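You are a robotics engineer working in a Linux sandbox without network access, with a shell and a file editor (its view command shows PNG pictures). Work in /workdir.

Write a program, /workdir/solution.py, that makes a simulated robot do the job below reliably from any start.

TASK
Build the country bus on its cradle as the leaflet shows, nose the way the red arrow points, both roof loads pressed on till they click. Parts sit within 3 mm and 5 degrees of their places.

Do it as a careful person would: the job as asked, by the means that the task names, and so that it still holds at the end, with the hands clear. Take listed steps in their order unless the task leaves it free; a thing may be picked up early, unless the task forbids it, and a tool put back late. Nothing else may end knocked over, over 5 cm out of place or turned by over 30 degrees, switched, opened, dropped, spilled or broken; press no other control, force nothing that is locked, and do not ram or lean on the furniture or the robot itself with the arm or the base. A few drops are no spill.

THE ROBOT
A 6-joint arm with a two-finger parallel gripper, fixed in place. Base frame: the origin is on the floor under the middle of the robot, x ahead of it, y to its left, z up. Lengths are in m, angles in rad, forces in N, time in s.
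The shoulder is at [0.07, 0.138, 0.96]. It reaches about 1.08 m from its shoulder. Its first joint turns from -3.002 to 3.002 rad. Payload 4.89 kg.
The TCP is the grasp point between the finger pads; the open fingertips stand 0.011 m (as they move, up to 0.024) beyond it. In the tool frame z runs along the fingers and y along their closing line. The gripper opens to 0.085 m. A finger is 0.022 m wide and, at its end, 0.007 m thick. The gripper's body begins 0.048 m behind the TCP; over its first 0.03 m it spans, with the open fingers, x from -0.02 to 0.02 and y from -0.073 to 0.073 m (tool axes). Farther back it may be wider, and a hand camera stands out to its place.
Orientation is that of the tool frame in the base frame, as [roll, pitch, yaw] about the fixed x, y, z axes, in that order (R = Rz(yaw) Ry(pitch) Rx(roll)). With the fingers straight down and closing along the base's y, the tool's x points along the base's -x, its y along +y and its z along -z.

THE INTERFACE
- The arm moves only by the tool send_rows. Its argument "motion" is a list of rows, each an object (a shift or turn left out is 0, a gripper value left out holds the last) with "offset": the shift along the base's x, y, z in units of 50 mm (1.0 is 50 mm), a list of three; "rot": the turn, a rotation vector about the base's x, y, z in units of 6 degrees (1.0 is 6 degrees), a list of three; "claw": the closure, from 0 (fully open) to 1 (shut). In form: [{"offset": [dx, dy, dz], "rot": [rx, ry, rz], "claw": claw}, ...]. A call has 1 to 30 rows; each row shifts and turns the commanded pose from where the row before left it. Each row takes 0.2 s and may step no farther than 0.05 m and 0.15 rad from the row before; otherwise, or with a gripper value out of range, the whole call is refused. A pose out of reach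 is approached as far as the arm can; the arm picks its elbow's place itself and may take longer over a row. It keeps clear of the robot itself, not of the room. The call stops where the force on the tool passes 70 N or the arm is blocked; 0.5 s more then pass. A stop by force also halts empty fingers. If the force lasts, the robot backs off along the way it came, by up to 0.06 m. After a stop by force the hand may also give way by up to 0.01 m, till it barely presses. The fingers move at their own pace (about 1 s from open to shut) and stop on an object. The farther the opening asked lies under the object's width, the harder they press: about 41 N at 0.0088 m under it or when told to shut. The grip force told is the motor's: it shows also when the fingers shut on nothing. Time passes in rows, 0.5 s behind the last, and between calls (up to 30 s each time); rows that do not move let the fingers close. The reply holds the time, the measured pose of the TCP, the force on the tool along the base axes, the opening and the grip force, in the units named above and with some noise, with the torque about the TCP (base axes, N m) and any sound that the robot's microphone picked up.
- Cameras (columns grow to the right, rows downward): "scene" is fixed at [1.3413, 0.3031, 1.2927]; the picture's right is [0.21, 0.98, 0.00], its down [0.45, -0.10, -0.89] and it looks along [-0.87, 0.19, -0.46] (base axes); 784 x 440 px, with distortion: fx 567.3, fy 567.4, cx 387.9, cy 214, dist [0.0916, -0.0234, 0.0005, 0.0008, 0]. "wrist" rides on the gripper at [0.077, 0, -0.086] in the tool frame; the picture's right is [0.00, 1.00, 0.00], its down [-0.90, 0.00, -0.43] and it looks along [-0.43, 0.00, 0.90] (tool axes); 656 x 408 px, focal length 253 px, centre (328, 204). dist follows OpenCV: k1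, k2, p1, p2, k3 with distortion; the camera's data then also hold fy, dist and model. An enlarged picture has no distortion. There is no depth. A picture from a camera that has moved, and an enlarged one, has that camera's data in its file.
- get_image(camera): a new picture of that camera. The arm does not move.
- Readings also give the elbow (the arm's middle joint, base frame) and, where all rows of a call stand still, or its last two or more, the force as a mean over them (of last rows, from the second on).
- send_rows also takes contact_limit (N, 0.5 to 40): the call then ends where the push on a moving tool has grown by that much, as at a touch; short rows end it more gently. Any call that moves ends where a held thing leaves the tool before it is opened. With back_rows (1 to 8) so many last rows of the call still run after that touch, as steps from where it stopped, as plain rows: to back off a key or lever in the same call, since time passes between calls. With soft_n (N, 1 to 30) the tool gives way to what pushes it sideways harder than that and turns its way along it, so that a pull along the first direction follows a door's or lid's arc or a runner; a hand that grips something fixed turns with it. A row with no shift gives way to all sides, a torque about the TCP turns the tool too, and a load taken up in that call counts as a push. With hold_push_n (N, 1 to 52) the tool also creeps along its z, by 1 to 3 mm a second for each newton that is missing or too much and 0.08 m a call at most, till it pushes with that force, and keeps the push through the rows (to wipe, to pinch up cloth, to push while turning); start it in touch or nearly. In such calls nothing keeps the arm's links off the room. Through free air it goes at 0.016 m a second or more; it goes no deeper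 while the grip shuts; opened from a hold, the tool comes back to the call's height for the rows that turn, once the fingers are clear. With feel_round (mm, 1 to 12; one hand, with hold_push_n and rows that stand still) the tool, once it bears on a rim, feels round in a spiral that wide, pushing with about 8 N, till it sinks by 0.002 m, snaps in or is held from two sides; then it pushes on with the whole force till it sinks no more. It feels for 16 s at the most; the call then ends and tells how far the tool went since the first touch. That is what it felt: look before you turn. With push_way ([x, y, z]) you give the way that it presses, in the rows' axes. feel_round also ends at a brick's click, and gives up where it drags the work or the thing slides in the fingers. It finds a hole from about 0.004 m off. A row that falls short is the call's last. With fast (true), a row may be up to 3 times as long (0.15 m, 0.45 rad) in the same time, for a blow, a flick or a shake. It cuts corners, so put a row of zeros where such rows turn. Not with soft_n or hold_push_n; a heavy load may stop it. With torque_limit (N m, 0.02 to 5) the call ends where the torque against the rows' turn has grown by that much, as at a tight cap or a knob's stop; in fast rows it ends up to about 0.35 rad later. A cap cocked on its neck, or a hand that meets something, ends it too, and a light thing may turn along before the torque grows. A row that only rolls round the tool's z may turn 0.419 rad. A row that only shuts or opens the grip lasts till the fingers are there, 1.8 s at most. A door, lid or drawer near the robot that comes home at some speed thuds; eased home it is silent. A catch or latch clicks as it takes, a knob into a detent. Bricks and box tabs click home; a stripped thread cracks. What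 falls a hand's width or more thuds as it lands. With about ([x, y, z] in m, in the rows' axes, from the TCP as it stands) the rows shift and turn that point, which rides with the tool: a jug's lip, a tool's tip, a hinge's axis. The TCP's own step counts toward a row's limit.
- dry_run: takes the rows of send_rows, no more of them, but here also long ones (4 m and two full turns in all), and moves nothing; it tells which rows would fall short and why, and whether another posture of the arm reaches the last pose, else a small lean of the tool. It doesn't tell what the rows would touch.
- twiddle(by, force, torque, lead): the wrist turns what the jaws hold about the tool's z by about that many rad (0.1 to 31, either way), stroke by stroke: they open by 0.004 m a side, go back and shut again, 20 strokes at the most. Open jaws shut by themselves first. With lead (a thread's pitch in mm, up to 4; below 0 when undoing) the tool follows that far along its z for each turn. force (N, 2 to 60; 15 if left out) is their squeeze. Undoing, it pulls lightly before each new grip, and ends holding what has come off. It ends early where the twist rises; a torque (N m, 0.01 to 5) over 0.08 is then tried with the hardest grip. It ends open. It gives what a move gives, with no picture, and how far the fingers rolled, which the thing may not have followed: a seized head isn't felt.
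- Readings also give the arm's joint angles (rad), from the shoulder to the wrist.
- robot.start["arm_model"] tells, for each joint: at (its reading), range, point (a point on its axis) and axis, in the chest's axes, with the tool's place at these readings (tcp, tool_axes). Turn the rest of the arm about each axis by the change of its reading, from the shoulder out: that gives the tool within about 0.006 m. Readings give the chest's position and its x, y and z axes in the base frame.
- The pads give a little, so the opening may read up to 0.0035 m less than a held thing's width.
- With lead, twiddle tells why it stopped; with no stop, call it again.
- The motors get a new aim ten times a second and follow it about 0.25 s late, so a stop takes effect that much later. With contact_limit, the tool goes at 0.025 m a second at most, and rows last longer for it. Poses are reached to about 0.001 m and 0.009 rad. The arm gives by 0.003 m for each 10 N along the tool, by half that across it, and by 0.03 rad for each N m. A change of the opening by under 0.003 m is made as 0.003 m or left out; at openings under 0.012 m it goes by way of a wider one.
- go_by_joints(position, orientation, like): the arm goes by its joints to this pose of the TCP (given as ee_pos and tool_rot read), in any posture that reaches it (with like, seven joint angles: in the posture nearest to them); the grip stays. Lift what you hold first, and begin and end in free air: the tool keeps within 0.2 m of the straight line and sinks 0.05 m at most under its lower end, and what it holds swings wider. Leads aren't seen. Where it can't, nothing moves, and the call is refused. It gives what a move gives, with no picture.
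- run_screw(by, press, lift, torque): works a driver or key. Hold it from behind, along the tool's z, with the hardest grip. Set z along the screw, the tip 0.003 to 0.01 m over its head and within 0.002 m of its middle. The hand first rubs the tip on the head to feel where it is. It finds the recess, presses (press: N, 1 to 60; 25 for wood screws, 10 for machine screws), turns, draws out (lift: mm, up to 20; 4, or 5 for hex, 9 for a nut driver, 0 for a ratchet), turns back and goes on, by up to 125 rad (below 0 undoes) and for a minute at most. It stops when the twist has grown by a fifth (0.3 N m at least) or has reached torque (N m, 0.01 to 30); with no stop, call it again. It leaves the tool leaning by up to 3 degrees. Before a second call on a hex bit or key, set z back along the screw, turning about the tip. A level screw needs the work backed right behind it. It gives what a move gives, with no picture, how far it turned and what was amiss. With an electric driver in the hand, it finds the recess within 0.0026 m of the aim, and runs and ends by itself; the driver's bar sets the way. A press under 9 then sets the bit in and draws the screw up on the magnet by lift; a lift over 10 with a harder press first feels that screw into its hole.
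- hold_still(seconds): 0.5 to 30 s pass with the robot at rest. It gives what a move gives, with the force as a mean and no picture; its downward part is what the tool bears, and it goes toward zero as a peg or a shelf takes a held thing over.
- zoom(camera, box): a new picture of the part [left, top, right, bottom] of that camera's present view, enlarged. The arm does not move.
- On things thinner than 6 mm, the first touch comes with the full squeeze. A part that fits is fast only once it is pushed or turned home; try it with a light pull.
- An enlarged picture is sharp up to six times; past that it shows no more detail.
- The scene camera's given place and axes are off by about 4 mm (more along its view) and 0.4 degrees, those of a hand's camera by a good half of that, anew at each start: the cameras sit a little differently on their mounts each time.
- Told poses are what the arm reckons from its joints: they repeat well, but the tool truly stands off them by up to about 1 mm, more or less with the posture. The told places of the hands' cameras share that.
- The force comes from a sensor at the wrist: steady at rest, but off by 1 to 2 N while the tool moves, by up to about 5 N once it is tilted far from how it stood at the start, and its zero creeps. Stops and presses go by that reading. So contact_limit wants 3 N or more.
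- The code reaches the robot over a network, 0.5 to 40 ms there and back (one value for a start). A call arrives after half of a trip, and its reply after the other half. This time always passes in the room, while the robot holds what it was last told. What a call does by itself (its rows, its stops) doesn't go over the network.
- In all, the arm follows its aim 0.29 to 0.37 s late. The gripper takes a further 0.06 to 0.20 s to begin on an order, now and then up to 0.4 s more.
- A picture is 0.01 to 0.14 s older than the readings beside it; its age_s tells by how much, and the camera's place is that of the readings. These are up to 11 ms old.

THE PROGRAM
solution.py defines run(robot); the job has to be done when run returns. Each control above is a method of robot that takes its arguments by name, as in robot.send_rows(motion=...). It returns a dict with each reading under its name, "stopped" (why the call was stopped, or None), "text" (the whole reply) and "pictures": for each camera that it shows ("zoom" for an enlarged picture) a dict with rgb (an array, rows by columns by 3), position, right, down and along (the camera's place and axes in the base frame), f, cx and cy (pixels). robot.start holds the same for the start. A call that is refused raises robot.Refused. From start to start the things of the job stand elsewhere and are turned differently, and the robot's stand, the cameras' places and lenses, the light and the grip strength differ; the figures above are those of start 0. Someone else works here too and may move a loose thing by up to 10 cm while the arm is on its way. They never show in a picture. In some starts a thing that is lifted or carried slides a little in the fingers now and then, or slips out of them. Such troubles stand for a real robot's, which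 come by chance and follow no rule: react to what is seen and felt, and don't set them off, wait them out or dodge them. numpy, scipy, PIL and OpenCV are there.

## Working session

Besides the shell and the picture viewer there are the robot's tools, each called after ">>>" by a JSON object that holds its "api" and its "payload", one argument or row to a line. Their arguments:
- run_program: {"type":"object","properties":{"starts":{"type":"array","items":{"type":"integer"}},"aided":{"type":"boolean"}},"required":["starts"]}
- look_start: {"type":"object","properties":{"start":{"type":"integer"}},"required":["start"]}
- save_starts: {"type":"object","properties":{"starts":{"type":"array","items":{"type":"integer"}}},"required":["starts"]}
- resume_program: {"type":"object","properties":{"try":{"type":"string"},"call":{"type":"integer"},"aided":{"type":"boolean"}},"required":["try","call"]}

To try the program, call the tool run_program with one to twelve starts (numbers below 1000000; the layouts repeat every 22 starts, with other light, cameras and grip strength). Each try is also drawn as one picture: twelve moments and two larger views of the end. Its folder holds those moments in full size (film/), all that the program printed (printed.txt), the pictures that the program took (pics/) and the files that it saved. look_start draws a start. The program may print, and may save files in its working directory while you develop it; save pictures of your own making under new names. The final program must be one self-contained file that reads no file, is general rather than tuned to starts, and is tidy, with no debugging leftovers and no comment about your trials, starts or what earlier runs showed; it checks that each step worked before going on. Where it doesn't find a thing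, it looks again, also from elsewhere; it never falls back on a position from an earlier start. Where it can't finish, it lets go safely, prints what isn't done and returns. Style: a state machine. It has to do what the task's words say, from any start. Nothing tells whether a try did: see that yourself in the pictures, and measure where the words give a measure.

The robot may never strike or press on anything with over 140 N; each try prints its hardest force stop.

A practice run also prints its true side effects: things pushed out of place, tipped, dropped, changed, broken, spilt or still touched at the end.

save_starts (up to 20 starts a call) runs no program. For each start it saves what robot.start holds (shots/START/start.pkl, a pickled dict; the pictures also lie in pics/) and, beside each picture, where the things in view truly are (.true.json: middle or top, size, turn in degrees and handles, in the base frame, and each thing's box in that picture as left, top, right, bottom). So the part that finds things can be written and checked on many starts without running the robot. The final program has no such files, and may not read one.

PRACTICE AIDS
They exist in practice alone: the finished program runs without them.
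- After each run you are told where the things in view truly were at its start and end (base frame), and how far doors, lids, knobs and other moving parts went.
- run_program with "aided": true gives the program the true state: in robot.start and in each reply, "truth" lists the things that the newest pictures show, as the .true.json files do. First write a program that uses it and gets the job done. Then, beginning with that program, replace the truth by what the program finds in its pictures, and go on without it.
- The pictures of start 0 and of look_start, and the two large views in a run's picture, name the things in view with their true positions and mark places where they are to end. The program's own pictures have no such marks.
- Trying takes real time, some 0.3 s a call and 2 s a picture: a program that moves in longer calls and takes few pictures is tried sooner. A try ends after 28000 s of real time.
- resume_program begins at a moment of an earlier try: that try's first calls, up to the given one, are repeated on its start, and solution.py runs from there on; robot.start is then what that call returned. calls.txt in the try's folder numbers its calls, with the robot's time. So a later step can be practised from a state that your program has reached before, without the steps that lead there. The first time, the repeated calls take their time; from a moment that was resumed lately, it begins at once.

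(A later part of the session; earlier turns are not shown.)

>>> {"api": "run_program", "payload": {
  "starts": [187,191,193,194,195,196,197,198,199,200,201,202]
}}

```text
start 187: the program ran to its end; ended at 708 s after 473 calls; force stops 0; side effects: none; picture: runs/034_start187/film.png
truly, at the start (base frame, m): bus chassis middle [0.464, 0.153, 0.759], turned 39.0 degrees; wheel set middle [0.402, 0.187, 0.76], turned 142.0 degrees; wheel set middle [0.636, 0.064, 0.76], turned 36.0 degrees; bus bumper middle [0.351, 0.414, 0.747], turned 124.0 degrees; bus bonnet middle [0.696, 0.37, 0.754], turned 157.0 degrees; bus body middle [0.947, -0.135, 0.755], turned 38.0 degrees; bus bench middle [0.71, -0.149, 0.761], turned -42.0 degrees; bus bench middle [0.579, -0.018, 0.761], turned 99.0 degrees; bus bench middle [0.958, -0.271, 0.761], turned 141.0 degrees; windscreen panel middle [0.84, 0.03, 0.78], turned -45.0 degrees; tail board middle [0.854, 0.222, 0.774], turned -8.0 degrees; spare wheel middle [0.93, 0.118, 0.755], turned -18.0 degrees; bus roof middle [0.541, 0.473, 0.753], turned -128.0 degrees; toy milk churn middle [0.649, -0.037, 0.753], turned 177.0 degrees; toy coffee sack middle [0.774, 0.254, 0.757], turned 111.0 degrees
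truly, at the end (base frame, m): bus chassis middle [0.71, 0.173, 0.785], turned -45.0 degrees; wheel set middle [0.77, 0.113, 0.776], turned -45.0 degrees; wheel set middle [0.662, 0.221, 0.776], turned -45.0 degrees; bus bumper middle [0.789, 0.095, 0.784], turned -45.0 degrees; bus bonnet middle [0.772, 0.112, 0.811], turned -45.0 degrees; bus body middle [0.689, 0.195, 0.812], turned -45.0 degrees; bus bench middle [0.689, 0.195, 0.827], turned -45.0 degrees; bus bench middle [0.659, 0.225, 0.827], turned -45.0 degrees; bus bench middle [0.719, 0.165, 0.827], turned -45.0 degrees; windscreen panel middle [0.744, 0.139, 0.84], turned 135.0 degrees; tail board middle [0.627, 0.257, 0.84], turned -45.0 degrees; spare wheel middle [0.625, 0.26, 0.833], turned -45.0 degrees; bus roof middle [0.689, 0.196, 0.881], turned -45.0 degrees; toy milk churn middle [0.71, 0.174, 0.898], turned -135.0 degrees; toy coffee sack middle [0.661, 0.224, 0.897], turned 68.0 degrees; leaflet middle [0.924, 0.365, 0.873], turned -44.0 degrees
The bus is built.

start 191: the program ran to its end; ended at 711 s after 491 calls; force stops 0; side effects: none; picture: runs/034_start191/film.png
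truly, at the start (base frame, m): bus chassis middle [0.229, 0.348, 0.759], turned -38.0 degrees; wheel set middle [0.098, 0.561, 0.76], turned -114.0 degrees; wheel set middle [0.115, 0.685, 0.76], turned 176.0 degrees; bus bumper middle [0.337, 0.687, 0.747], turned -68.0 degrees; bus bonnet middle [0.391, 0.378, 0.754], turned -129.0 degrees; bus body middle [0.785, 0.549, 0.755], turned 90.0 degrees; bus bench middle [0.601, 0.459, 0.761], turned -175.0 degrees; bus bench middle [0.486, 0.3, 0.761], turned 85.0 degrees; bus bench middle [0.62, 0.778, 0.761], turned -106.0 degrees; windscreen panel middle [0.573, 0.565, 0.78], turned 0.0 degrees; tail board middle [0.534, 0.664, 0.774], turned -166.0 degrees; spare wheel middle [0.424, 0.641, 0.755], turned -84.0 degrees; bus roof middle [0.186, 0.6, 0.753], turned 87.0 degrees; toy milk churn middle [0.447, 0.691, 0.753], turned -121.0 degrees; toy coffee sack middle [0.656, 0.406, 0.757], turned -70.0 degrees; baluster middle [-0.032, 0.61, 0.765], turned 0.0 degrees
truly, at the end (base frame, m): bus chassis middle [0.38, 0.575, 0.785], turned 0.0 degrees; wheel set middle [0.311, 0.575, 0.776], turned 0.0 degrees; wheel set middle [0.465, 0.574, 0.776], turned -180.0 degrees; bus bumper middle [0.491, 0.574, 0.784], turned 0.0 degrees; bus bonnet middle [0.467, 0.575, 0.811], turned 0.0 degrees; bus body middle [0.349, 0.575, 0.812], turned 179.0 degrees; bus bench middle [0.307, 0.575, 0.827], turned 0.0 degrees; bus bench middle [0.349, 0.575, 0.827], turned -1.0 degrees; bus bench middle [0.391, 0.574, 0.827], turned -1.0 degrees; windscreen panel middle [0.428, 0.574, 0.84], turned -1.0 degrees; tail board middle [0.262, 0.577, 0.84], turned -1.0 degrees; spare wheel middle [0.258, 0.577, 0.833], turned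 -1.0 degrees; bus roof middle [0.349, 0.574, 0.881], turned -1.0 degrees; toy milk churn middle [0.379, 0.574, 0.898], turned -90.0 degrees; toy coffee sack middle [0.309, 0.575, 0.897], turned -145.0 degrees; leaflet middle [0.354, 0.862, 0.873], turned -4.0 degrees
The bus is built.

start 193: the program ran to its end; ended at 749 s after 489 calls; force stops 0; side effects: none; picture: runs/034_start193/film.png
truly, at the start (base frame, m): bus chassis middle [0.386, 0.469, 0.759], turned 2.0 degrees; wheel set middle [0.345, 0.335, 0.76], turned 12.0 degrees; wheel set middle [0.066, 0.587, 0.76], turned -176.0 degrees; bus bumper middle [0.171, 0.588, 0.747], turned 135.0 degrees; bus bonnet middle [0.167, 0.393, 0.754], turned -146.0 degrees; bus body middle [0.804, 0.608, 0.755], turned -96.0 degrees; bus bench middle [0.64, 0.489, 0.761], turned 65.0 degrees; bus bench middle [0.847, 0.426, 0.761], turned 163.0 degrees; bus bench middle [0.427, 0.388, 0.761], turned 136.0 degrees; windscreen panel middle [0.573, 0.565, 0.78], turned 0.0 degrees; tail board middle [0.567, 0.373, 0.774], turned 114.0 degrees; spare wheel middle [0.683, 0.783, 0.755], turned -50.0 degrees; bus roof middle [0.117, 0.772, 0.753], turned 91.0 degrees; toy milk churn middle [0.64, 0.35, 0.753], turned 80.0 degrees; toy coffee sack middle [0.521, 0.691, 0.757], turned 54.0 degrees
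truly, at the end (base frame, m): bus chassis middle [0.38, 0.575, 0.785], turned 0.0 degrees; wheel set middle [0.312, 0.575, 0.776], turned -180.0 degrees; wheel set middle [0.465, 0.575, 0.776], turned 180.0 degrees; bus bonnet middle [0.467, 0.575, 0.811], turned 0.0 degrees; bus body middle [0.349, 0.575, 0.812], turned 0.0 degrees; bus bench middle [0.349, 0.575, 0.827], turned 0.0 degrees; bus bench middle [0.391, 0.575, 0.827], turned 0.0 degrees; bus bench middle [0.307, 0.575, 0.827], turned 0.0 degrees; windscreen panel middle [0.428, 0.575, 0.84], turned 0.0 degrees; tail board middle [0.262, 0.575, 0.84], turned 0.0 degrees; spare wheel middle [0.258, 0.575, 0.833], turned 0.0 degrees; bus roof middle [0.349, 0.576, 0.881], turned 0.0 degrees; toy milk churn middle [0.379, 0.576, 0.898], turned 89.0 degrees; toy coffee sack middle [0.309, 0.576, 0.897], turned -3.0 degrees; leaflet middle [0.411, 0.864, 0.873], turned -2.0 degrees; baluster middle [-0.032, 0.61, 0.765], turned 0.0 degrees
The bus is built.

start 194: the program ran to its end; ended at 694 s after 449 calls; force stops 0; side effects: none; picture: runs/034_start194/film.png
truly, at the start (base frame, m): bus chassis middle [0.215, 0.567, 0.759], turned -41.0 degrees; wheel set middle [0.064, 0.492, 0.76], turned -65.0 degrees; wheel set middle [0.185, 0.464, 0.76], turned 29.0 degrees; bus bumper middle [0.217, 0.726, 0.747], turned -32.0 degrees; bus bonnet middle [0.008, 0.814, 0.754], turned 94.0 degrees; bus body middle [0.575, 0.219, 0.755], turned 45.0 degrees; bus bench middle [0.701, 0.487, 0.761], turned -96.0 degrees; bus bench middle [0.444, 0.344, 0.761], turned 126.0 degrees; bus bench middle [0.328, 0.44, 0.761], turned -18.0 degrees; windscreen panel middle [0.486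, 0.454, 0.78], turned -45.0 degrees; tail board middle [0.36, 0.211, 0.774], turned 113.0 degrees; spare wheel middle [0.439, 0.617, 0.755], turned 99.0 degrees; bus roof middle [0.19, 0.871, 0.753], turned 60.0 degrees; toy milk churn middle [0.446, 0.185, 0.753], turned -55.0 degrees; toy coffee sack middle [0.411, 0.408, 0.757], turned 98.0 degrees; lacquer tin middle [0.689, 0.173, 0.771], turned -45.0 degrees
truly, at the end (base frame, m): bus chassis middle [0.357, 0.598, 0.785], turned -45.0 degrees; wheel set middle [0.417, 0.538, 0.776], turned 135.0 degrees; wheel set middle [0.309, 0.646, 0.776], turned -45.0 degrees; bus bumper middle [0.437, 0.52, 0.784], turned -45.0 degrees; bus bonnet middle [0.42, 0.536, 0.811], turned -45.0 degrees; bus body middle [0.336, 0.619, 0.812], turned -45.0 degrees; bus bench middle [0.365, 0.589, 0.827], turned -45.0 degrees; bus bench middle [0.336, 0.619, 0.827], turned -45.0 degrees; bus bench middle [0.306, 0.649, 0.827], turned -45.0 degrees; windscreen panel middle [0.392, 0.563, 0.84], turned 135.0 degrees; tail board middle [0.274, 0.681, 0.84], turned -45.0 degrees; spare wheel middle [0.271, 0.684, 0.833], turned 135.0 degrees; bus roof middle [0.335, 0.619, 0.881], turned -45.0 degrees; toy milk churn middle [0.356, 0.598, 0.898], turned -140.0 degrees; toy coffee sack middle [0.307, 0.648, 0.897], turned -37.0 degrees; leaflet middle [0.5, 0.872, 0.873], turned -43.0 degrees
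The bus is built.

start 195: the program ran to its end; ended at 659 s after 473 calls; force stops 0; side effects: none; picture: runs/034_start195/film.png
truly, at the start (base frame, m): bus chassis middle [0.357, 0.514, 0.759], turned -2.0 degrees; wheel set middle [0.215, 0.445, 0.76], turned 65.0 degrees; wheel set middle [0.163, 0.728, 0.76], turned -90.0 degrees; bus bumper middle [0.232, 0.731, 0.747], turned 16.0 degrees; bus bonnet middle [0.122, 0.554, 0.754], turned 173.0 degrees; bus body middle [0.731, 0.812, 0.755], turned -58.0 degrees; bus bench middle [0.712, 0.469, 0.761], turned 124.0 degrees; bus bench middle [0.374, 0.722, 0.761], turned 138.0 degrees; bus bench middle [0.343, 0.379, 0.761], turned -3.0 degrees; windscreen panel middle [0.523, 0.615, 0.78], turned 0.0 degrees; tail board middle [0.536, 0.533, 0.774], turned 152.0 degrees; spare wheel middle [0.481, 0.739, 0.755], turned 45.0 degrees; bus roof middle [0.033, 0.702, 0.753], turned 102.0 degrees; toy milk churn middle [0.553, 0.416, 0.753], turned 147.0 degrees; toy coffee sack middle [0.753, 0.61, 0.757], turned 121.0 degrees; baluster middle [-0.082, 0.66, 0.765], turned 0.0 degrees
truly, at the end (base frame, m): bus chassis middle [0.33, 0.625, 0.785], turned 0.0 degrees; wheel set middle [0.414, 0.625, 0.776], turned -180.0 degrees; wheel set middle [0.261, 0.625, 0.776], turned 0.0 degrees; bus bumper middle [0.441, 0.625, 0.784], turned 0.0 degrees; bus bonnet middle [0.416, 0.625, 0.811], turned 0.0 degrees; bus body middle [0.298, 0.625, 0.812], turned -180.0 degrees; bus bench middle [0.34, 0.625, 0.827], turned -1.0 degrees; bus bench middle [0.256, 0.625, 0.827], turned 0.0 degrees; bus bench middle [0.298, 0.624, 0.827], turned 0.0 degrees; windscreen panel middle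 [0.377, 0.625, 0.84], turned 0.0 degrees; tail board middle [0.21, 0.625, 0.84], turned 0.0 degrees; spare wheel middle [0.206, 0.625, 0.833], turned 180.0 degrees; bus roof middle [0.297, 0.625, 0.881], turned 0.0 degrees; toy milk churn middle [0.327, 0.625, 0.898], turned -87.0 degrees; toy coffee sack middle [0.257, 0.625, 0.897], turned 112.0 degrees; leaflet middle [0.321, 0.915, 0.873], turned 4.0 degrees
The bus is built.

start 196: the program ran to its end; ended at 746 s after 520 calls; force stops 0; side effects: none; picture: runs/034_start196/film.png
truly, at the start (base frame, m): bus chassis middle [0.31, 0.459, 0.759], turned 1.0 degrees; wheel set middle [0.11, 0.471, 0.76], turned 126.0 degrees; wheel set middle [0.018, 0.463, 0.76], turned -17.0 degrees; bus bumper middle [0.296, 0.688, 0.747], turned 85.0 degrees; bus bonnet middle [0.181, 0.355, 0.754], turned -77.0 degrees; bus body middle [0.687, 0.321, 0.755], turned 83.0 degrees; bus bench middle [0.707, 0.697, 0.761], turned 95.0 degrees; bus bench middle [0.502, 0.667, 0.761], turned 109.0 degrees; bus bench middle [0.668, 0.458, 0.761], turned 23.0 degrees; windscreen panel middle [0.523, 0.565, 0.78], turned 0.0 degrees; tail board middle [0.56, 0.445, 0.774], turned 99.0 degrees; spare wheel middle [0.728, 0.594, 0.755], turned -148.0 degrees; bus roof middle [0.058, 0.739, 0.753], turned -73.0 degrees; toy milk churn middle [0.318, 0.346, 0.753], turned 49.0 degrees; toy coffee sack middle [0.413, 0.69, 0.757], turned -42.0 degrees; leaflet middle [0.388, 0.851, 0.873], turned -2.0 degrees
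truly, at the end (base frame, m): bus chassis middle [0.33, 0.575, 0.785], turned 0.0 degrees; wheel set middle [0.262, 0.575, 0.776], turned 0.0 degrees; wheel set middle [0.415, 0.575, 0.776], turned 180.0 degrees; bus bumper middle [0.441, 0.575, 0.784], turned 0.0 degrees; bus bonnet middle [0.417, 0.575, 0.811], turned 0.0 degrees; bus body middle [0.299, 0.575, 0.812], turned 0.0 degrees; bus bench middle [0.341, 0.575, 0.827], turned 0.0 degrees; bus bench middle [0.257, 0.575, 0.827], turned 0.0 degrees; bus bench middle [0.299, 0.575, 0.827], turned 0.0 degrees; windscreen panel middle [0.378, 0.575, 0.84], turned 0.0 degrees; tail board middle [0.212, 0.576, 0.84], turned 0.0 degrees; spare wheel middle [0.208, 0.576, 0.833], turned 180.0 degrees; bus roof middle [0.299, 0.576, 0.881], turned 0.0 degrees; toy milk churn middle [0.329, 0.576, 0.898], turned 90.0 degrees; toy coffee sack middle [0.259, 0.576, 0.897], turned 40.0 degrees; leaflet middle [0.388, 0.851, 0.873], turned -2.0 degrees
The bus is built.

start 197: the program ran to its end; ended at 716 s after 472 calls; force stops 0; side effects: none; picture: runs/034_start197/film.png
truly, at the start (base frame, m): bus chassis middle [0.354, 0.559, 0.759], turned 178.0 degrees; wheel set middle [0.436, 0.779, 0.76], turned 154.0 degrees; wheel set middle [0.376, 0.454, 0.76], turned -156.0 degrees; bus bumper middle [0.071, 0.743, 0.747], turned 167.0 degrees; bus bonnet middle [0.176, 0.748, 0.754], turned -171.0 degrees; bus body middle [0.786, 0.654, 0.755], turned 73.0 degrees; bus bench middle [0.582, 0.532, 0.761], turned -88.0 degrees; bus bench middle [0.772, 0.459, 0.761], turned 103.0 degrees; bus bench middle [0.455, 0.472, 0.761], turned 21.0 degrees; windscreen panel middle [0.573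, 0.665, 0.78], turned 0.0 degrees; tail board middle [0.672, 0.783, 0.774], turned -148.0 degrees; spare wheel middle [0.564, 0.778, 0.755], turned 84.0 degrees; bus roof middle [0.077, 0.525, 0.753], turned 102.0 degrees; toy milk churn middle [0.324, 0.772, 0.753], turned 44.0 degrees; toy coffee sack middle [0.619, 0.473, 0.757], turned 37.0 degrees; baluster middle [-0.032, 0.71, 0.765], turned 0.0 degrees
truly, at the end (base frame, m): bus chassis middle [0.38, 0.674, 0.785], turned 0.0 degrees; wheel set middle [0.312, 0.675, 0.776], turned 0.0 degrees; wheel set middle [0.465, 0.675, 0.776], turned 0.0 degrees; bus bumper middle [0.491, 0.674, 0.784], turned 0.0 degrees; bus bonnet middle [0.467, 0.674, 0.811], turned 0.0 degrees; bus body middle [0.349, 0.675, 0.812], turned 180.0 degrees; bus bench middle [0.348, 0.675, 0.827], turned 0.0 degrees; bus bench middle [0.391, 0.675, 0.827], turned 0.0 degrees; bus bench middle [0.307, 0.676, 0.827], turned 0.0 degrees; windscreen panel middle [0.428, 0.675, 0.84], turned 0.0 degrees; tail board middle [0.262, 0.676, 0.84], turned 0.0 degrees; spare wheel middle [0.258, 0.676, 0.833], turned 0.0 degrees; bus roof middle [0.349, 0.675, 0.881], turned 0.0 degrees; toy milk churn middle [0.379, 0.675, 0.898], turned -87.0 degrees; toy coffee sack middle [0.309, 0.675, 0.897], turned 133.0 degrees; leaflet middle [0.366, 0.965, 0.873], turned 5.0 degrees
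The bus is built.

start 198: the program ran to its end; ended at 704 s after 463 calls; force stops 0; side effects: none; picture: runs/034_start198/film.png
truly, at the start (base frame, m): bus chassis middle [0.411, 0.339, 0.759], turned -145.0 degrees; wheel set middle [0.188, 0.635, 0.76], turned -131.0 degrees; wheel set middle [0.165, 0.38, 0.76], turned 163.0 degrees; bus bumper middle [0.408, 0.684, 0.747], turned -158.0 degrees; bus bonnet middle [0.029, 0.413, 0.754], turned -157.0 degrees; bus body middle [0.753, 0.699, 0.755], turned -117.0 degrees; bus bench middle [0.641, 0.714, 0.761], turned -147.0 degrees; bus bench middle [0.82, 0.508, 0.761], turned -51.0 degrees; bus bench middle [0.515, 0.473, 0.761], turned -154.0 degrees; windscreen panel middle [0.573, 0.565, 0.78], turned 0.0 degrees; tail board middle [0.475, 0.693, 0.774], turned 142.0 degrees; spare wheel middle [0.62, 0.367, 0.755], turned 57.0 degrees; bus roof middle [0.085, 0.527, 0.753], turned 10.0 degrees; toy milk churn middle [0.587, 0.449, 0.753], turned 57.0 degrees; toy coffee sack middle [0.563, 0.671, 0.757], turned -145.0 degrees; baluster middle [-0.032, 0.61, 0.765], turned 0.0 degrees
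truly, at the end (base frame, m): bus chassis middle [0.38, 0.575, 0.785], turned 0.0 degrees; wheel set middle [0.311, 0.575, 0.776], turned 0.0 degrees; wheel set middle [0.465, 0.575, 0.776], turned 0.0 degrees; bus bumper middle [0.491, 0.575, 0.784], turned 0.0 degrees; bus bonnet middle [0.467, 0.574, 0.811], turned -1.0 degrees; bus body middle [0.349, 0.575, 0.812], turned 180.0 degrees; bus bench middle [0.348, 0.575, 0.827], turned 0.0 degrees; bus bench middle [0.391, 0.574, 0.827], turned 0.0 degrees; bus bench middle [0.306, 0.575, 0.827], turned 0.0 degrees; windscreen panel middle [0.428, 0.574, 0.84], turned 0.0 degrees; tail board middle [0.261, 0.575, 0.84], turned 0.0 degrees; spare wheel middle [0.257, 0.575, 0.833], turned 0.0 degrees; bus roof middle [0.349, 0.574, 0.881], turned -1.0 degrees; toy milk churn middle [0.379, 0.574, 0.898], turned -91.0 degrees; toy coffee sack middle [0.309, 0.574, 0.897], turned 164.0 degrees; leaflet middle [0.349, 0.859, 0.873], turned 7.0 degrees
The bus is built.

start 199: the program ran to its end; ended at 654 s after 439 calls; force stops 0; side effects: none; picture: runs/034_start199/film.png
truly, at the start (base frame, m): bus chassis middle [0.302, 0.478, 0.759], turned -1.0 degrees; wheel set middle [0.149, 0.357, 0.76], turned -104.0 degrees; wheel set middle [0.279, 0.364, 0.76], turned 161.0 degrees; bus bumper middle [0.176, 0.702, 0.747], turned 26.0 degrees; bus bonnet middle [0.009, 0.388, 0.754], turned -132.0 degrees; bus body middle [0.64, 0.714, 0.755], turned -179.0 degrees; bus bench middle [0.495, 0.677, 0.761], turned 59.0 degrees; bus bench middle [0.453, 0.402, 0.761], turned -137.0 degrees; bus bench middle [0.366, 0.392, 0.761], turned 24.0 degrees; windscreen panel middle [0.523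, 0.565, 0.78], turned 0.0 degrees; tail board middle [0.661, 0.352, 0.774], turned 128.0 degrees; spare wheel middle [0.595, 0.472, 0.755], turned 176.0 degrees; bus roof middle [0.037, 0.62, 0.753], turned -91.0 degrees; toy milk churn middle [0.377, 0.714, 0.753], turned -157.0 degrees; toy coffee sack middle [0.575, 0.402, 0.757], turned -78.0 degrees; baluster middle [-0.082, 0.61, 0.765], turned 0.0 degrees
truly, at the end (base frame, m): bus chassis middle [0.329, 0.575, 0.785], turned 0.0 degrees; wheel set middle [0.414, 0.574, 0.776], turned 0.0 degrees; wheel set middle [0.261, 0.575, 0.776], turned 0.0 degrees; bus bumper middle [0.441, 0.575, 0.784], turned 0.0 degrees; bus bonnet middle [0.417, 0.575, 0.811], turned 0.0 degrees; bus body middle [0.299, 0.576, 0.812], turned 0.0 degrees; bus bench middle [0.299, 0.576, 0.827], turned 0.0 degrees; bus bench middle [0.341, 0.575, 0.827], turned -1.0 degrees; bus bench middle [0.256, 0.575, 0.827], turned 0.0 degrees; windscreen panel middle [0.378, 0.575, 0.84], turned 0.0 degrees; tail board middle [0.211, 0.576, 0.84], turned 0.0 degrees; spare wheel middle [0.208, 0.576, 0.833], turned 0.0 degrees; bus roof middle [0.299, 0.575, 0.881], turned -1.0 degrees; toy milk churn middle [0.329, 0.575, 0.898], turned -90.0 degrees; toy coffee sack middle [0.259, 0.576, 0.897], turned -67.0 degrees; leaflet middle [0.42, 0.87, 0.873], turned 3.0 degrees
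The bus is built.

start 200: the program ran to its end; ended at 712 s after 512 calls; force stops 0; side effects: none; picture: runs/034_start200/film.png
truly, at the start (base frame, m): bus chassis middle [0.434, 0.373, 0.759], turned 16.0 degrees; wheel set middle [0.376, 0.658, 0.76], turned -110.0 degrees; wheel set middle [0.292, 0.702, 0.76], turned 37.0 degrees; bus bumper middle [0.274, 0.44, 0.747], turned 16.0 degrees; bus bonnet middle [0.115, 0.654, 0.754], turned 113.0 degrees; bus body middle [0.777, 0.513, 0.755], turned 84.0 degrees; bus bench middle [0.652, 0.734, 0.761], turned -140.0 degrees; bus bench middle [0.559, 0.663, 0.761], turned 180.0 degrees; bus bench middle [0.657, 0.353, 0.761], turned 58.0 degrees; windscreen panel middle [0.573, 0.565, 0.78], turned 0.0 degrees; tail board middle [0.61, 0.481, 0.774], turned 92.0 degrees; spare wheel middle [0.675, 0.495, 0.746], turned -30.0 degrees; bus roof middle [0.066, 0.442, 0.753], turned -92.0 degrees; toy milk churn middle [0.523, 0.465, 0.753], turned 131.0 degrees; toy coffee sack middle [0.78, 0.652, 0.757], turned -94.0 degrees
truly, at the end (base frame, m): bus chassis middle [0.379, 0.575, 0.785], turned 0.0 degrees; wheel set middle [0.312, 0.574, 0.776], turned 0.0 degrees; wheel set middle [0.464, 0.575, 0.776], turned 0.0 degrees; bus bumper middle [0.491, 0.575, 0.784], turned 0.0 degrees; bus bonnet middle [0.467, 0.576, 0.811], turned 0.0 degrees; bus body middle [0.349, 0.575, 0.812], turned 0.0 degrees; bus bench middle [0.349, 0.575, 0.827], turned 0.0 degrees; bus bench middle [0.306, 0.575, 0.827], turned 0.0 degrees; bus bench middle [0.39, 0.575, 0.827], turned 0.0 degrees; windscreen panel middle [0.428, 0.575, 0.84], turned 0.0 degrees; tail board middle [0.262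, 0.575, 0.84], turned 0.0 degrees; spare wheel middle [0.258, 0.575, 0.833], turned 180.0 degrees; bus roof middle [0.348, 0.574, 0.881], turned 0.0 degrees; toy milk churn middle [0.378, 0.574, 0.898], turned -106.0 degrees; toy coffee sack middle [0.308, 0.574, 0.897], turned -68.0 degrees; leaflet middle [0.425, 0.87, 0.873], turned 0.0 degrees
The bus is built.

start 201: the program ran to its end; ended at 891 s after 606 calls; force stops 0; side effects: none; picture: runs/034_start201/film.png
truly, at the start (base frame, m): bus chassis middle [0.371, 0.377, 0.759], turned -127.0 degrees; wheel set middle [0.038, 0.595, 0.76], turned 133.0 degrees; wheel set middle [0.183, 0.734, 0.76], turned -6.0 degrees; bus bumper middle [0.075, 0.503, 0.747], turned 51.0 degrees; bus bonnet middle [0.239, 0.401, 0.754], turned 167.0 degrees; bus body middle [0.726, 0.501, 0.755], turned -151.0 degrees; bus bench middle [0.536, 0.73, 0.761], turned -152.0 degrees; bus bench middle [0.511, 0.541, 0.761], turned -139.0 degrees; bus bench middle [0.353, 0.741, 0.761], turned -134.0 degrees; windscreen panel middle [0.523, 0.615, 0.78], turned 0.0 degrees; tail board middle [0.574, 0.469, 0.774], turned -155.0 degrees; spare wheel middle [0.637, 0.701, 0.755], turned -162.0 degrees; bus roof middle [0.057, 0.768, 0.753], turned -74.0 degrees; toy milk churn middle [0.266, 0.742, 0.753], turned -21.0 degrees; toy coffee sack middle [0.691, 0.742, 0.757], turned -111.0 degrees
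truly, at the end (base frame, m): bus chassis middle [0.331, 0.625, 0.785], turned 0.0 degrees; wheel set middle [0.415, 0.625, 0.776], turned 0.0 degrees; wheel set middle [0.263, 0.624, 0.776], turned 0.0 degrees; bus bumper middle [0.442, 0.625, 0.784], turned 0.0 degrees; bus bonnet middle [0.418, 0.625, 0.811], turned 0.0 degrees; bus body middle [0.299, 0.625, 0.812], turned 0.0 degrees; bus bench middle [0.341, 0.625, 0.827], turned 0.0 degrees; bus bench middle [0.299, 0.625, 0.827], turned 0.0 degrees; bus bench middle [0.257, 0.624, 0.827], turned 0.0 degrees; windscreen panel middle [0.378, 0.624, 0.84], turned 0.0 degrees; tail board middle [0.212, 0.625, 0.84], turned 0.0 degrees; bus roof middle [0.3, 0.625, 0.881], turned 0.0 degrees; toy milk churn middle [0.266, 0.742, 0.753], turned -21.0 degrees; toy coffee sack middle [0.655, 0.916, 0.757], turned 165.0 degrees; leaflet middle [0.412, 0.915, 0.873], turned -4.0 degrees; lacquer tin middle [0.87, 0.83, 0.771], turned 0.0 degrees
Not done: sack, churn

start 202: the program ran to its end; ended at 699 s after 470 calls; force stops 0; side effects: none; picture: runs/034_start202/film.png
truly, at the start (base frame, m): bus chassis middle [0.413, 0.47, 0.759], turned 60.0 degrees; wheel set middle [0.264, 0.478, 0.76], turned 116.0 degrees; wheel set middle [0.6, 0.56, 0.76], turned 165.0 degrees; bus bumper middle [0.188, 0.681, 0.747], turned 56.0 degrees; bus bonnet middle [0.049, 0.59, 0.754], turned -8.0 degrees; bus body middle [0.811, 0.556, 0.755], turned -103.0 degrees; bus bench middle [0.692, 0.506, 0.761], turned 26.0 degrees; bus bench middle [0.556, 0.791, 0.761], turned -112.0 degrees; bus bench middle [0.786, 0.718, 0.761], turned 10.0 degrees; windscreen panel middle [0.623, 0.665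, 0.78], turned 0.0 degrees; tail board middle [0.672, 0.412, 0.774], turned 128.0 degrees; spare wheel middle [0.621, 0.729, 0.755], turned -126.0 degrees; bus roof middle [0.146, 0.884, 0.753], turned -95.0 degrees; toy milk churn middle [0.518, 0.46, 0.753], turned -80.0 degrees; toy coffee sack middle [0.754, 0.786, 0.757], turned 168.0 degrees
truly, at the end (base frame, m): bus chassis middle [0.43, 0.675, 0.785], turned 0.0 degrees; wheel set middle [0.362, 0.675, 0.776], turned 0.0 degrees; wheel set middle [0.515, 0.674, 0.776], turned 0.0 degrees; bus bumper middle [0.541, 0.674, 0.784], turned 0.0 degrees; bus bonnet middle [0.517, 0.674, 0.811], turned 0.0 degrees; bus body middle [0.399, 0.675, 0.812], turned 180.0 degrees; bus bench middle [0.399, 0.676, 0.827], turned 0.0 degrees; bus bench middle [0.357, 0.676, 0.827], turned 0.0 degrees; bus bench middle [0.441, 0.675, 0.827], turned 0.0 degrees; windscreen panel middle [0.478, 0.675, 0.84], turned 0.0 degrees; tail board middle [0.312, 0.676, 0.84], turned 0.0 degrees; spare wheel middle [0.309, 0.676, 0.833], turned 180.0 degrees; bus roof middle [0.399, 0.675, 0.881], turned 0.0 degrees; toy milk churn middle [0.429, 0.675, 0.898], turned -94.0 degrees; toy coffee sack middle [0.359, 0.675, 0.897], turned -170.0 degrees; leaflet middle [0.451, 0.974, 0.873], turned -2.0 degrees
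The bus is built.
```

```bash
cd /workdir; grep -n "roof is in place" runs/034_start201/log.txt; sed -n '/roof is in place/,$p' runs/034_start201/log.txt | cut -c1-190 | head -90; head -8 runs/034_start187/log.txt | cut -c1-160
```

```text
131:The roof is in place.
The roof is in place.
[ 571.2 #404]   inspect sack True q 0.75 [692.44 741.1  757.16] up [ 0.01 -0.    1.  ] cpu 0.5
[ 571.2 #404] plan sack -> pick cpu 1.7 w36 c0.8+0.2+0.2 lean 20>20 open 50 seat=True
[ 589.8 #411] pick sack -> carry cpu 0.3 opening 35.5 of 36.0
[ 592.6 #412]    stop: row 10: the held thing left the tool None F [-1.2 -0.3  0.5] w 0.0264 ['heard: thud']
[ 592.6 #412] carry TROUBLE the arm stopped: stopped in row 10: the held thing left the tool; the commanded pose is now the measured one
carry: the arm stopped: stopped in row 10: the held thing left the tool; the commanded pose is now the measured one
[ 592.6 #412]   forget sack [618.96 734.49 939.02]
[ 594.4 #413] recover sack -> find cpu 0.0 
[ 625.0 #434]   track_down sack False lacks True cpu 19.8
[ 703.4 #475]   inspect sack True q 0.64 [656.42 915.07 757.05] up [1.   0.05 0.  ] cpu 1.0
[ 703.4 #475]   track_down sack True lacks False cpu 46.3
[ 708.6 #481]   inspect sack True q 0.50 [656.17 914.96 756.14] up [ 1.    0.05 -0.04] cpu 1.1
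[ 708.6 #481] plan sack -> make_room cpu 3.1 
[ 708.6 #481] make_room sack -> drag cpu 0.0 
[ 708.6 #481] drag TROUBLE there is no clear way to press there
drag: there is no clear way to press there
[ 714.2 #482] recover sack -> find cpu 0.0 
[ 718.8 #488]   inspect sack True q 0.64 [656.49 914.64 757.47] up [ 0. -1.  0.] cpu 1.0
[ 718.8 #488] plan sack -> make_room cpu 3.0 
[ 718.8 #488] make_room sack -> drag cpu 0.0 
[ 718.8 #488] drag TROUBLE there is no clear way to press there
drag: there is no clear way to press there
[ 724.4 #489] recover sack -> find cpu 0.0 
[ 728.9 #495]   inspect sack True q 0.62 [656.48 914.51 757.53] up [ 0. -1.  0.] cpu 1.0
[ 728.9 #495] plan sack -> make_room cpu 3.1 
[ 728.9 #495] make_room sack -> drag cpu 0.0 
[ 728.9 #495] drag TROUBLE there is no clear way to press there
drag: there is no clear way to press there
[ 734.5 #496] recover sack -> find cpu 0.0 
[ 739.1 #502]   inspect sack True q 0.64 [656.55 914.84 756.89] up [ 0. -1.  0.] cpu 1.0
[ 739.1 #502] plan sack -> make_room cpu 2.8 
[ 739.1 #502] make_room sack -> drag cpu 0.0 
[ 739.1 #502] drag TROUBLE there is no clear way to press there
drag: there is no clear way to press there
[ 744.4 #503] recover sack -> find cpu 0.0 
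[ 748.9 #509]   inspect sack True q 0.64 [656.41 915.06 756.98] up [ 0. -1.  0.] cpu 0.9
[ 748.9 #509] plan sack -> make_room cpu 2.9 
[ 748.9 #509] make_room sack -> drag cpu 0.0 
[ 748.9 #509] drag TROUBLE there is no clear way to press there
drag: there is no clear way to press there
[ 754.4 #510] recover sack -> find cpu 0.0 
[ 758.9 #516]   inspect sack True q 0.63 [656.49 915.01 756.81] up [ 0. -1.  0.] cpu 1.0
[ 758.9 #516] plan sack -> make_room cpu 3.0 
[ 758.9 #516] make_room sack -> drag cpu 0.0 
[ 758.9 #516] drag TROUBLE there is no clear way to press there
drag: there is no clear way to press there
[ 764.5 #517] recover sack -> find cpu 0.0 
[ 769.0 #523]   inspect sack True q 0.58 [656.4  915.23 756.5 ] up [ 0.   -1.    0.01] cpu 1.0
[ 769.0 #523] plan sack -> make_room cpu 3.0 
[ 769.0 #523] make_room sack -> drag cpu 0.0 
[ 769.0 #523] drag TROUBLE there is no clear way to press there
drag: there is no clear way to press there
[ 774.5 #524] recover sack -> find cpu 0.0 
[ 779.2 #530]   inspect sack True q 0.64 [656.54 915.14 756.75] up [ 0. -1.  0.] cpu 1.0
[ 779.2 #530] plan sack -> make_room cpu 3.0 
[ 779.2 #530] make_room sack -> drag cpu 0.0 
[ 779.2 #530] drag TROUBLE there is no clear way to press there
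drag: there is no clear way to press there
[ 784.7 #531] recover sack -> find cpu 0.0 
[ 789.2 #537]   inspect sack True q 0.62 [656.46 914.85 757.14] up [-0. -1.  0.] cpu 1.0
[ 789.2 #537] plan sack -> make_room cpu 2.9 
[ 789.2 #537] make_room sack -> drag cpu 0.0 
[ 789.2 #537] drag TROUBLE there is no clear way to press there
drag: there is no clear way to press there
[ 794.6 #538] recover sack -> find cpu 0.0 
[ 799.1 #544]   inspect sack True q 0.64 [656.56 915.21 756.7 ] up [ 0. -1.  0.] cpu 0.9
[ 799.1 #544] plan sack -> make_room cpu 2.9 
[ 799.1 #544] make_room sack -> drag cpu 0.0 
[ 799.1 #544] drag TROUBLE there is no clear way to press there
drag: there is no clear way to press there
[ 804.5 #545] recover sack -> find cpu 0.0 
[ 809.0 #551]   inspect sack True q 0.64 [656.39 915.3  756.56] up [ 0. -1.  0.] cpu 0.9
[ 809.0 #551] plan sack -> make_room cpu 2.8 
[ 809.0 #551] make_room sack -> drag cpu 0.0 
[ 809.0 #551] drag TROUBLE there is no clear way to press there
drag: there is no clear way to press there
[ 814.2 #552] recover sack -> find cpu 0.0 
[ 818.9 #558]   inspect sack True q 0.63 [656.45 915.15 756.89] up [ 0. -1.  0.] cpu 0.9
[ 818.9 #558] plan sack -> make_room cpu 2.8 
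[ 818.9 #558] make_room sack -> drag cpu 0.0 
[ 818.9 #558] drag TROUBLE there is no clear way to press there
drag: there is no clear way to press there
[ 824.2 #559] recover sack -> find cpu 0.0 
[ 828.7 #565]   inspect sack True q 0.61 [656.4  914.72 757.51] up [ 0. -1.  0.] cpu 0.8
[ 828.7 #565] plan sack -> make_room cpu 3.0 
[ 828.7 #565] make_room sack -> drag cpu 0.0 
[ 828.7 #565] drag TROUBLE there is no clear way to press there
drag: there is no clear way to press there
[ 834.1 #566] recover sack -> find cpu 0.0 
[  37.6 #20]   mount [-0.98  0.86 -3.02  0.   -0.14  0.12] cradle [711.02 173.31 738.94] -45.0
[  37.6 #20] locate  -> survey cpu 15.3 
[ 117.4 #121]   mount [-0.6   1.78 -3.84  0.06 -0.07  0.04] cradle [711.03 173.2  740.13] -44.92
[ 117.4 #121] survey  -> find cpu 22.7 cradle:0.79 body:0.77 bench:0.69 bench:0.79 bench:0.68 windscreen:0.78 spare wheel:0.68 rack:0.68 chassis:0.73 bonnet:0.8
[ 121.2 #124]   inspect chassis True q 0.69 [464.95 153.13 758.29] up [0.   0.01 1.  ] cpu 0.6
[ 121.2 #124] plan chassis -> pick cpu 0.4 w35 c0.0+0.0+0.0 lean 1>0 open 49 seat=True
[ 131.3 #130] pick chassis -> carry cpu 0.1 opening 35.3 of 35.0
[ 141.9 #134]   held q 0.64 [ 0.    0.26  0.26 -0.09 -0.36 -0.06] slip [ 0.02 -0.18  0.  ] cpu 0.7
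```

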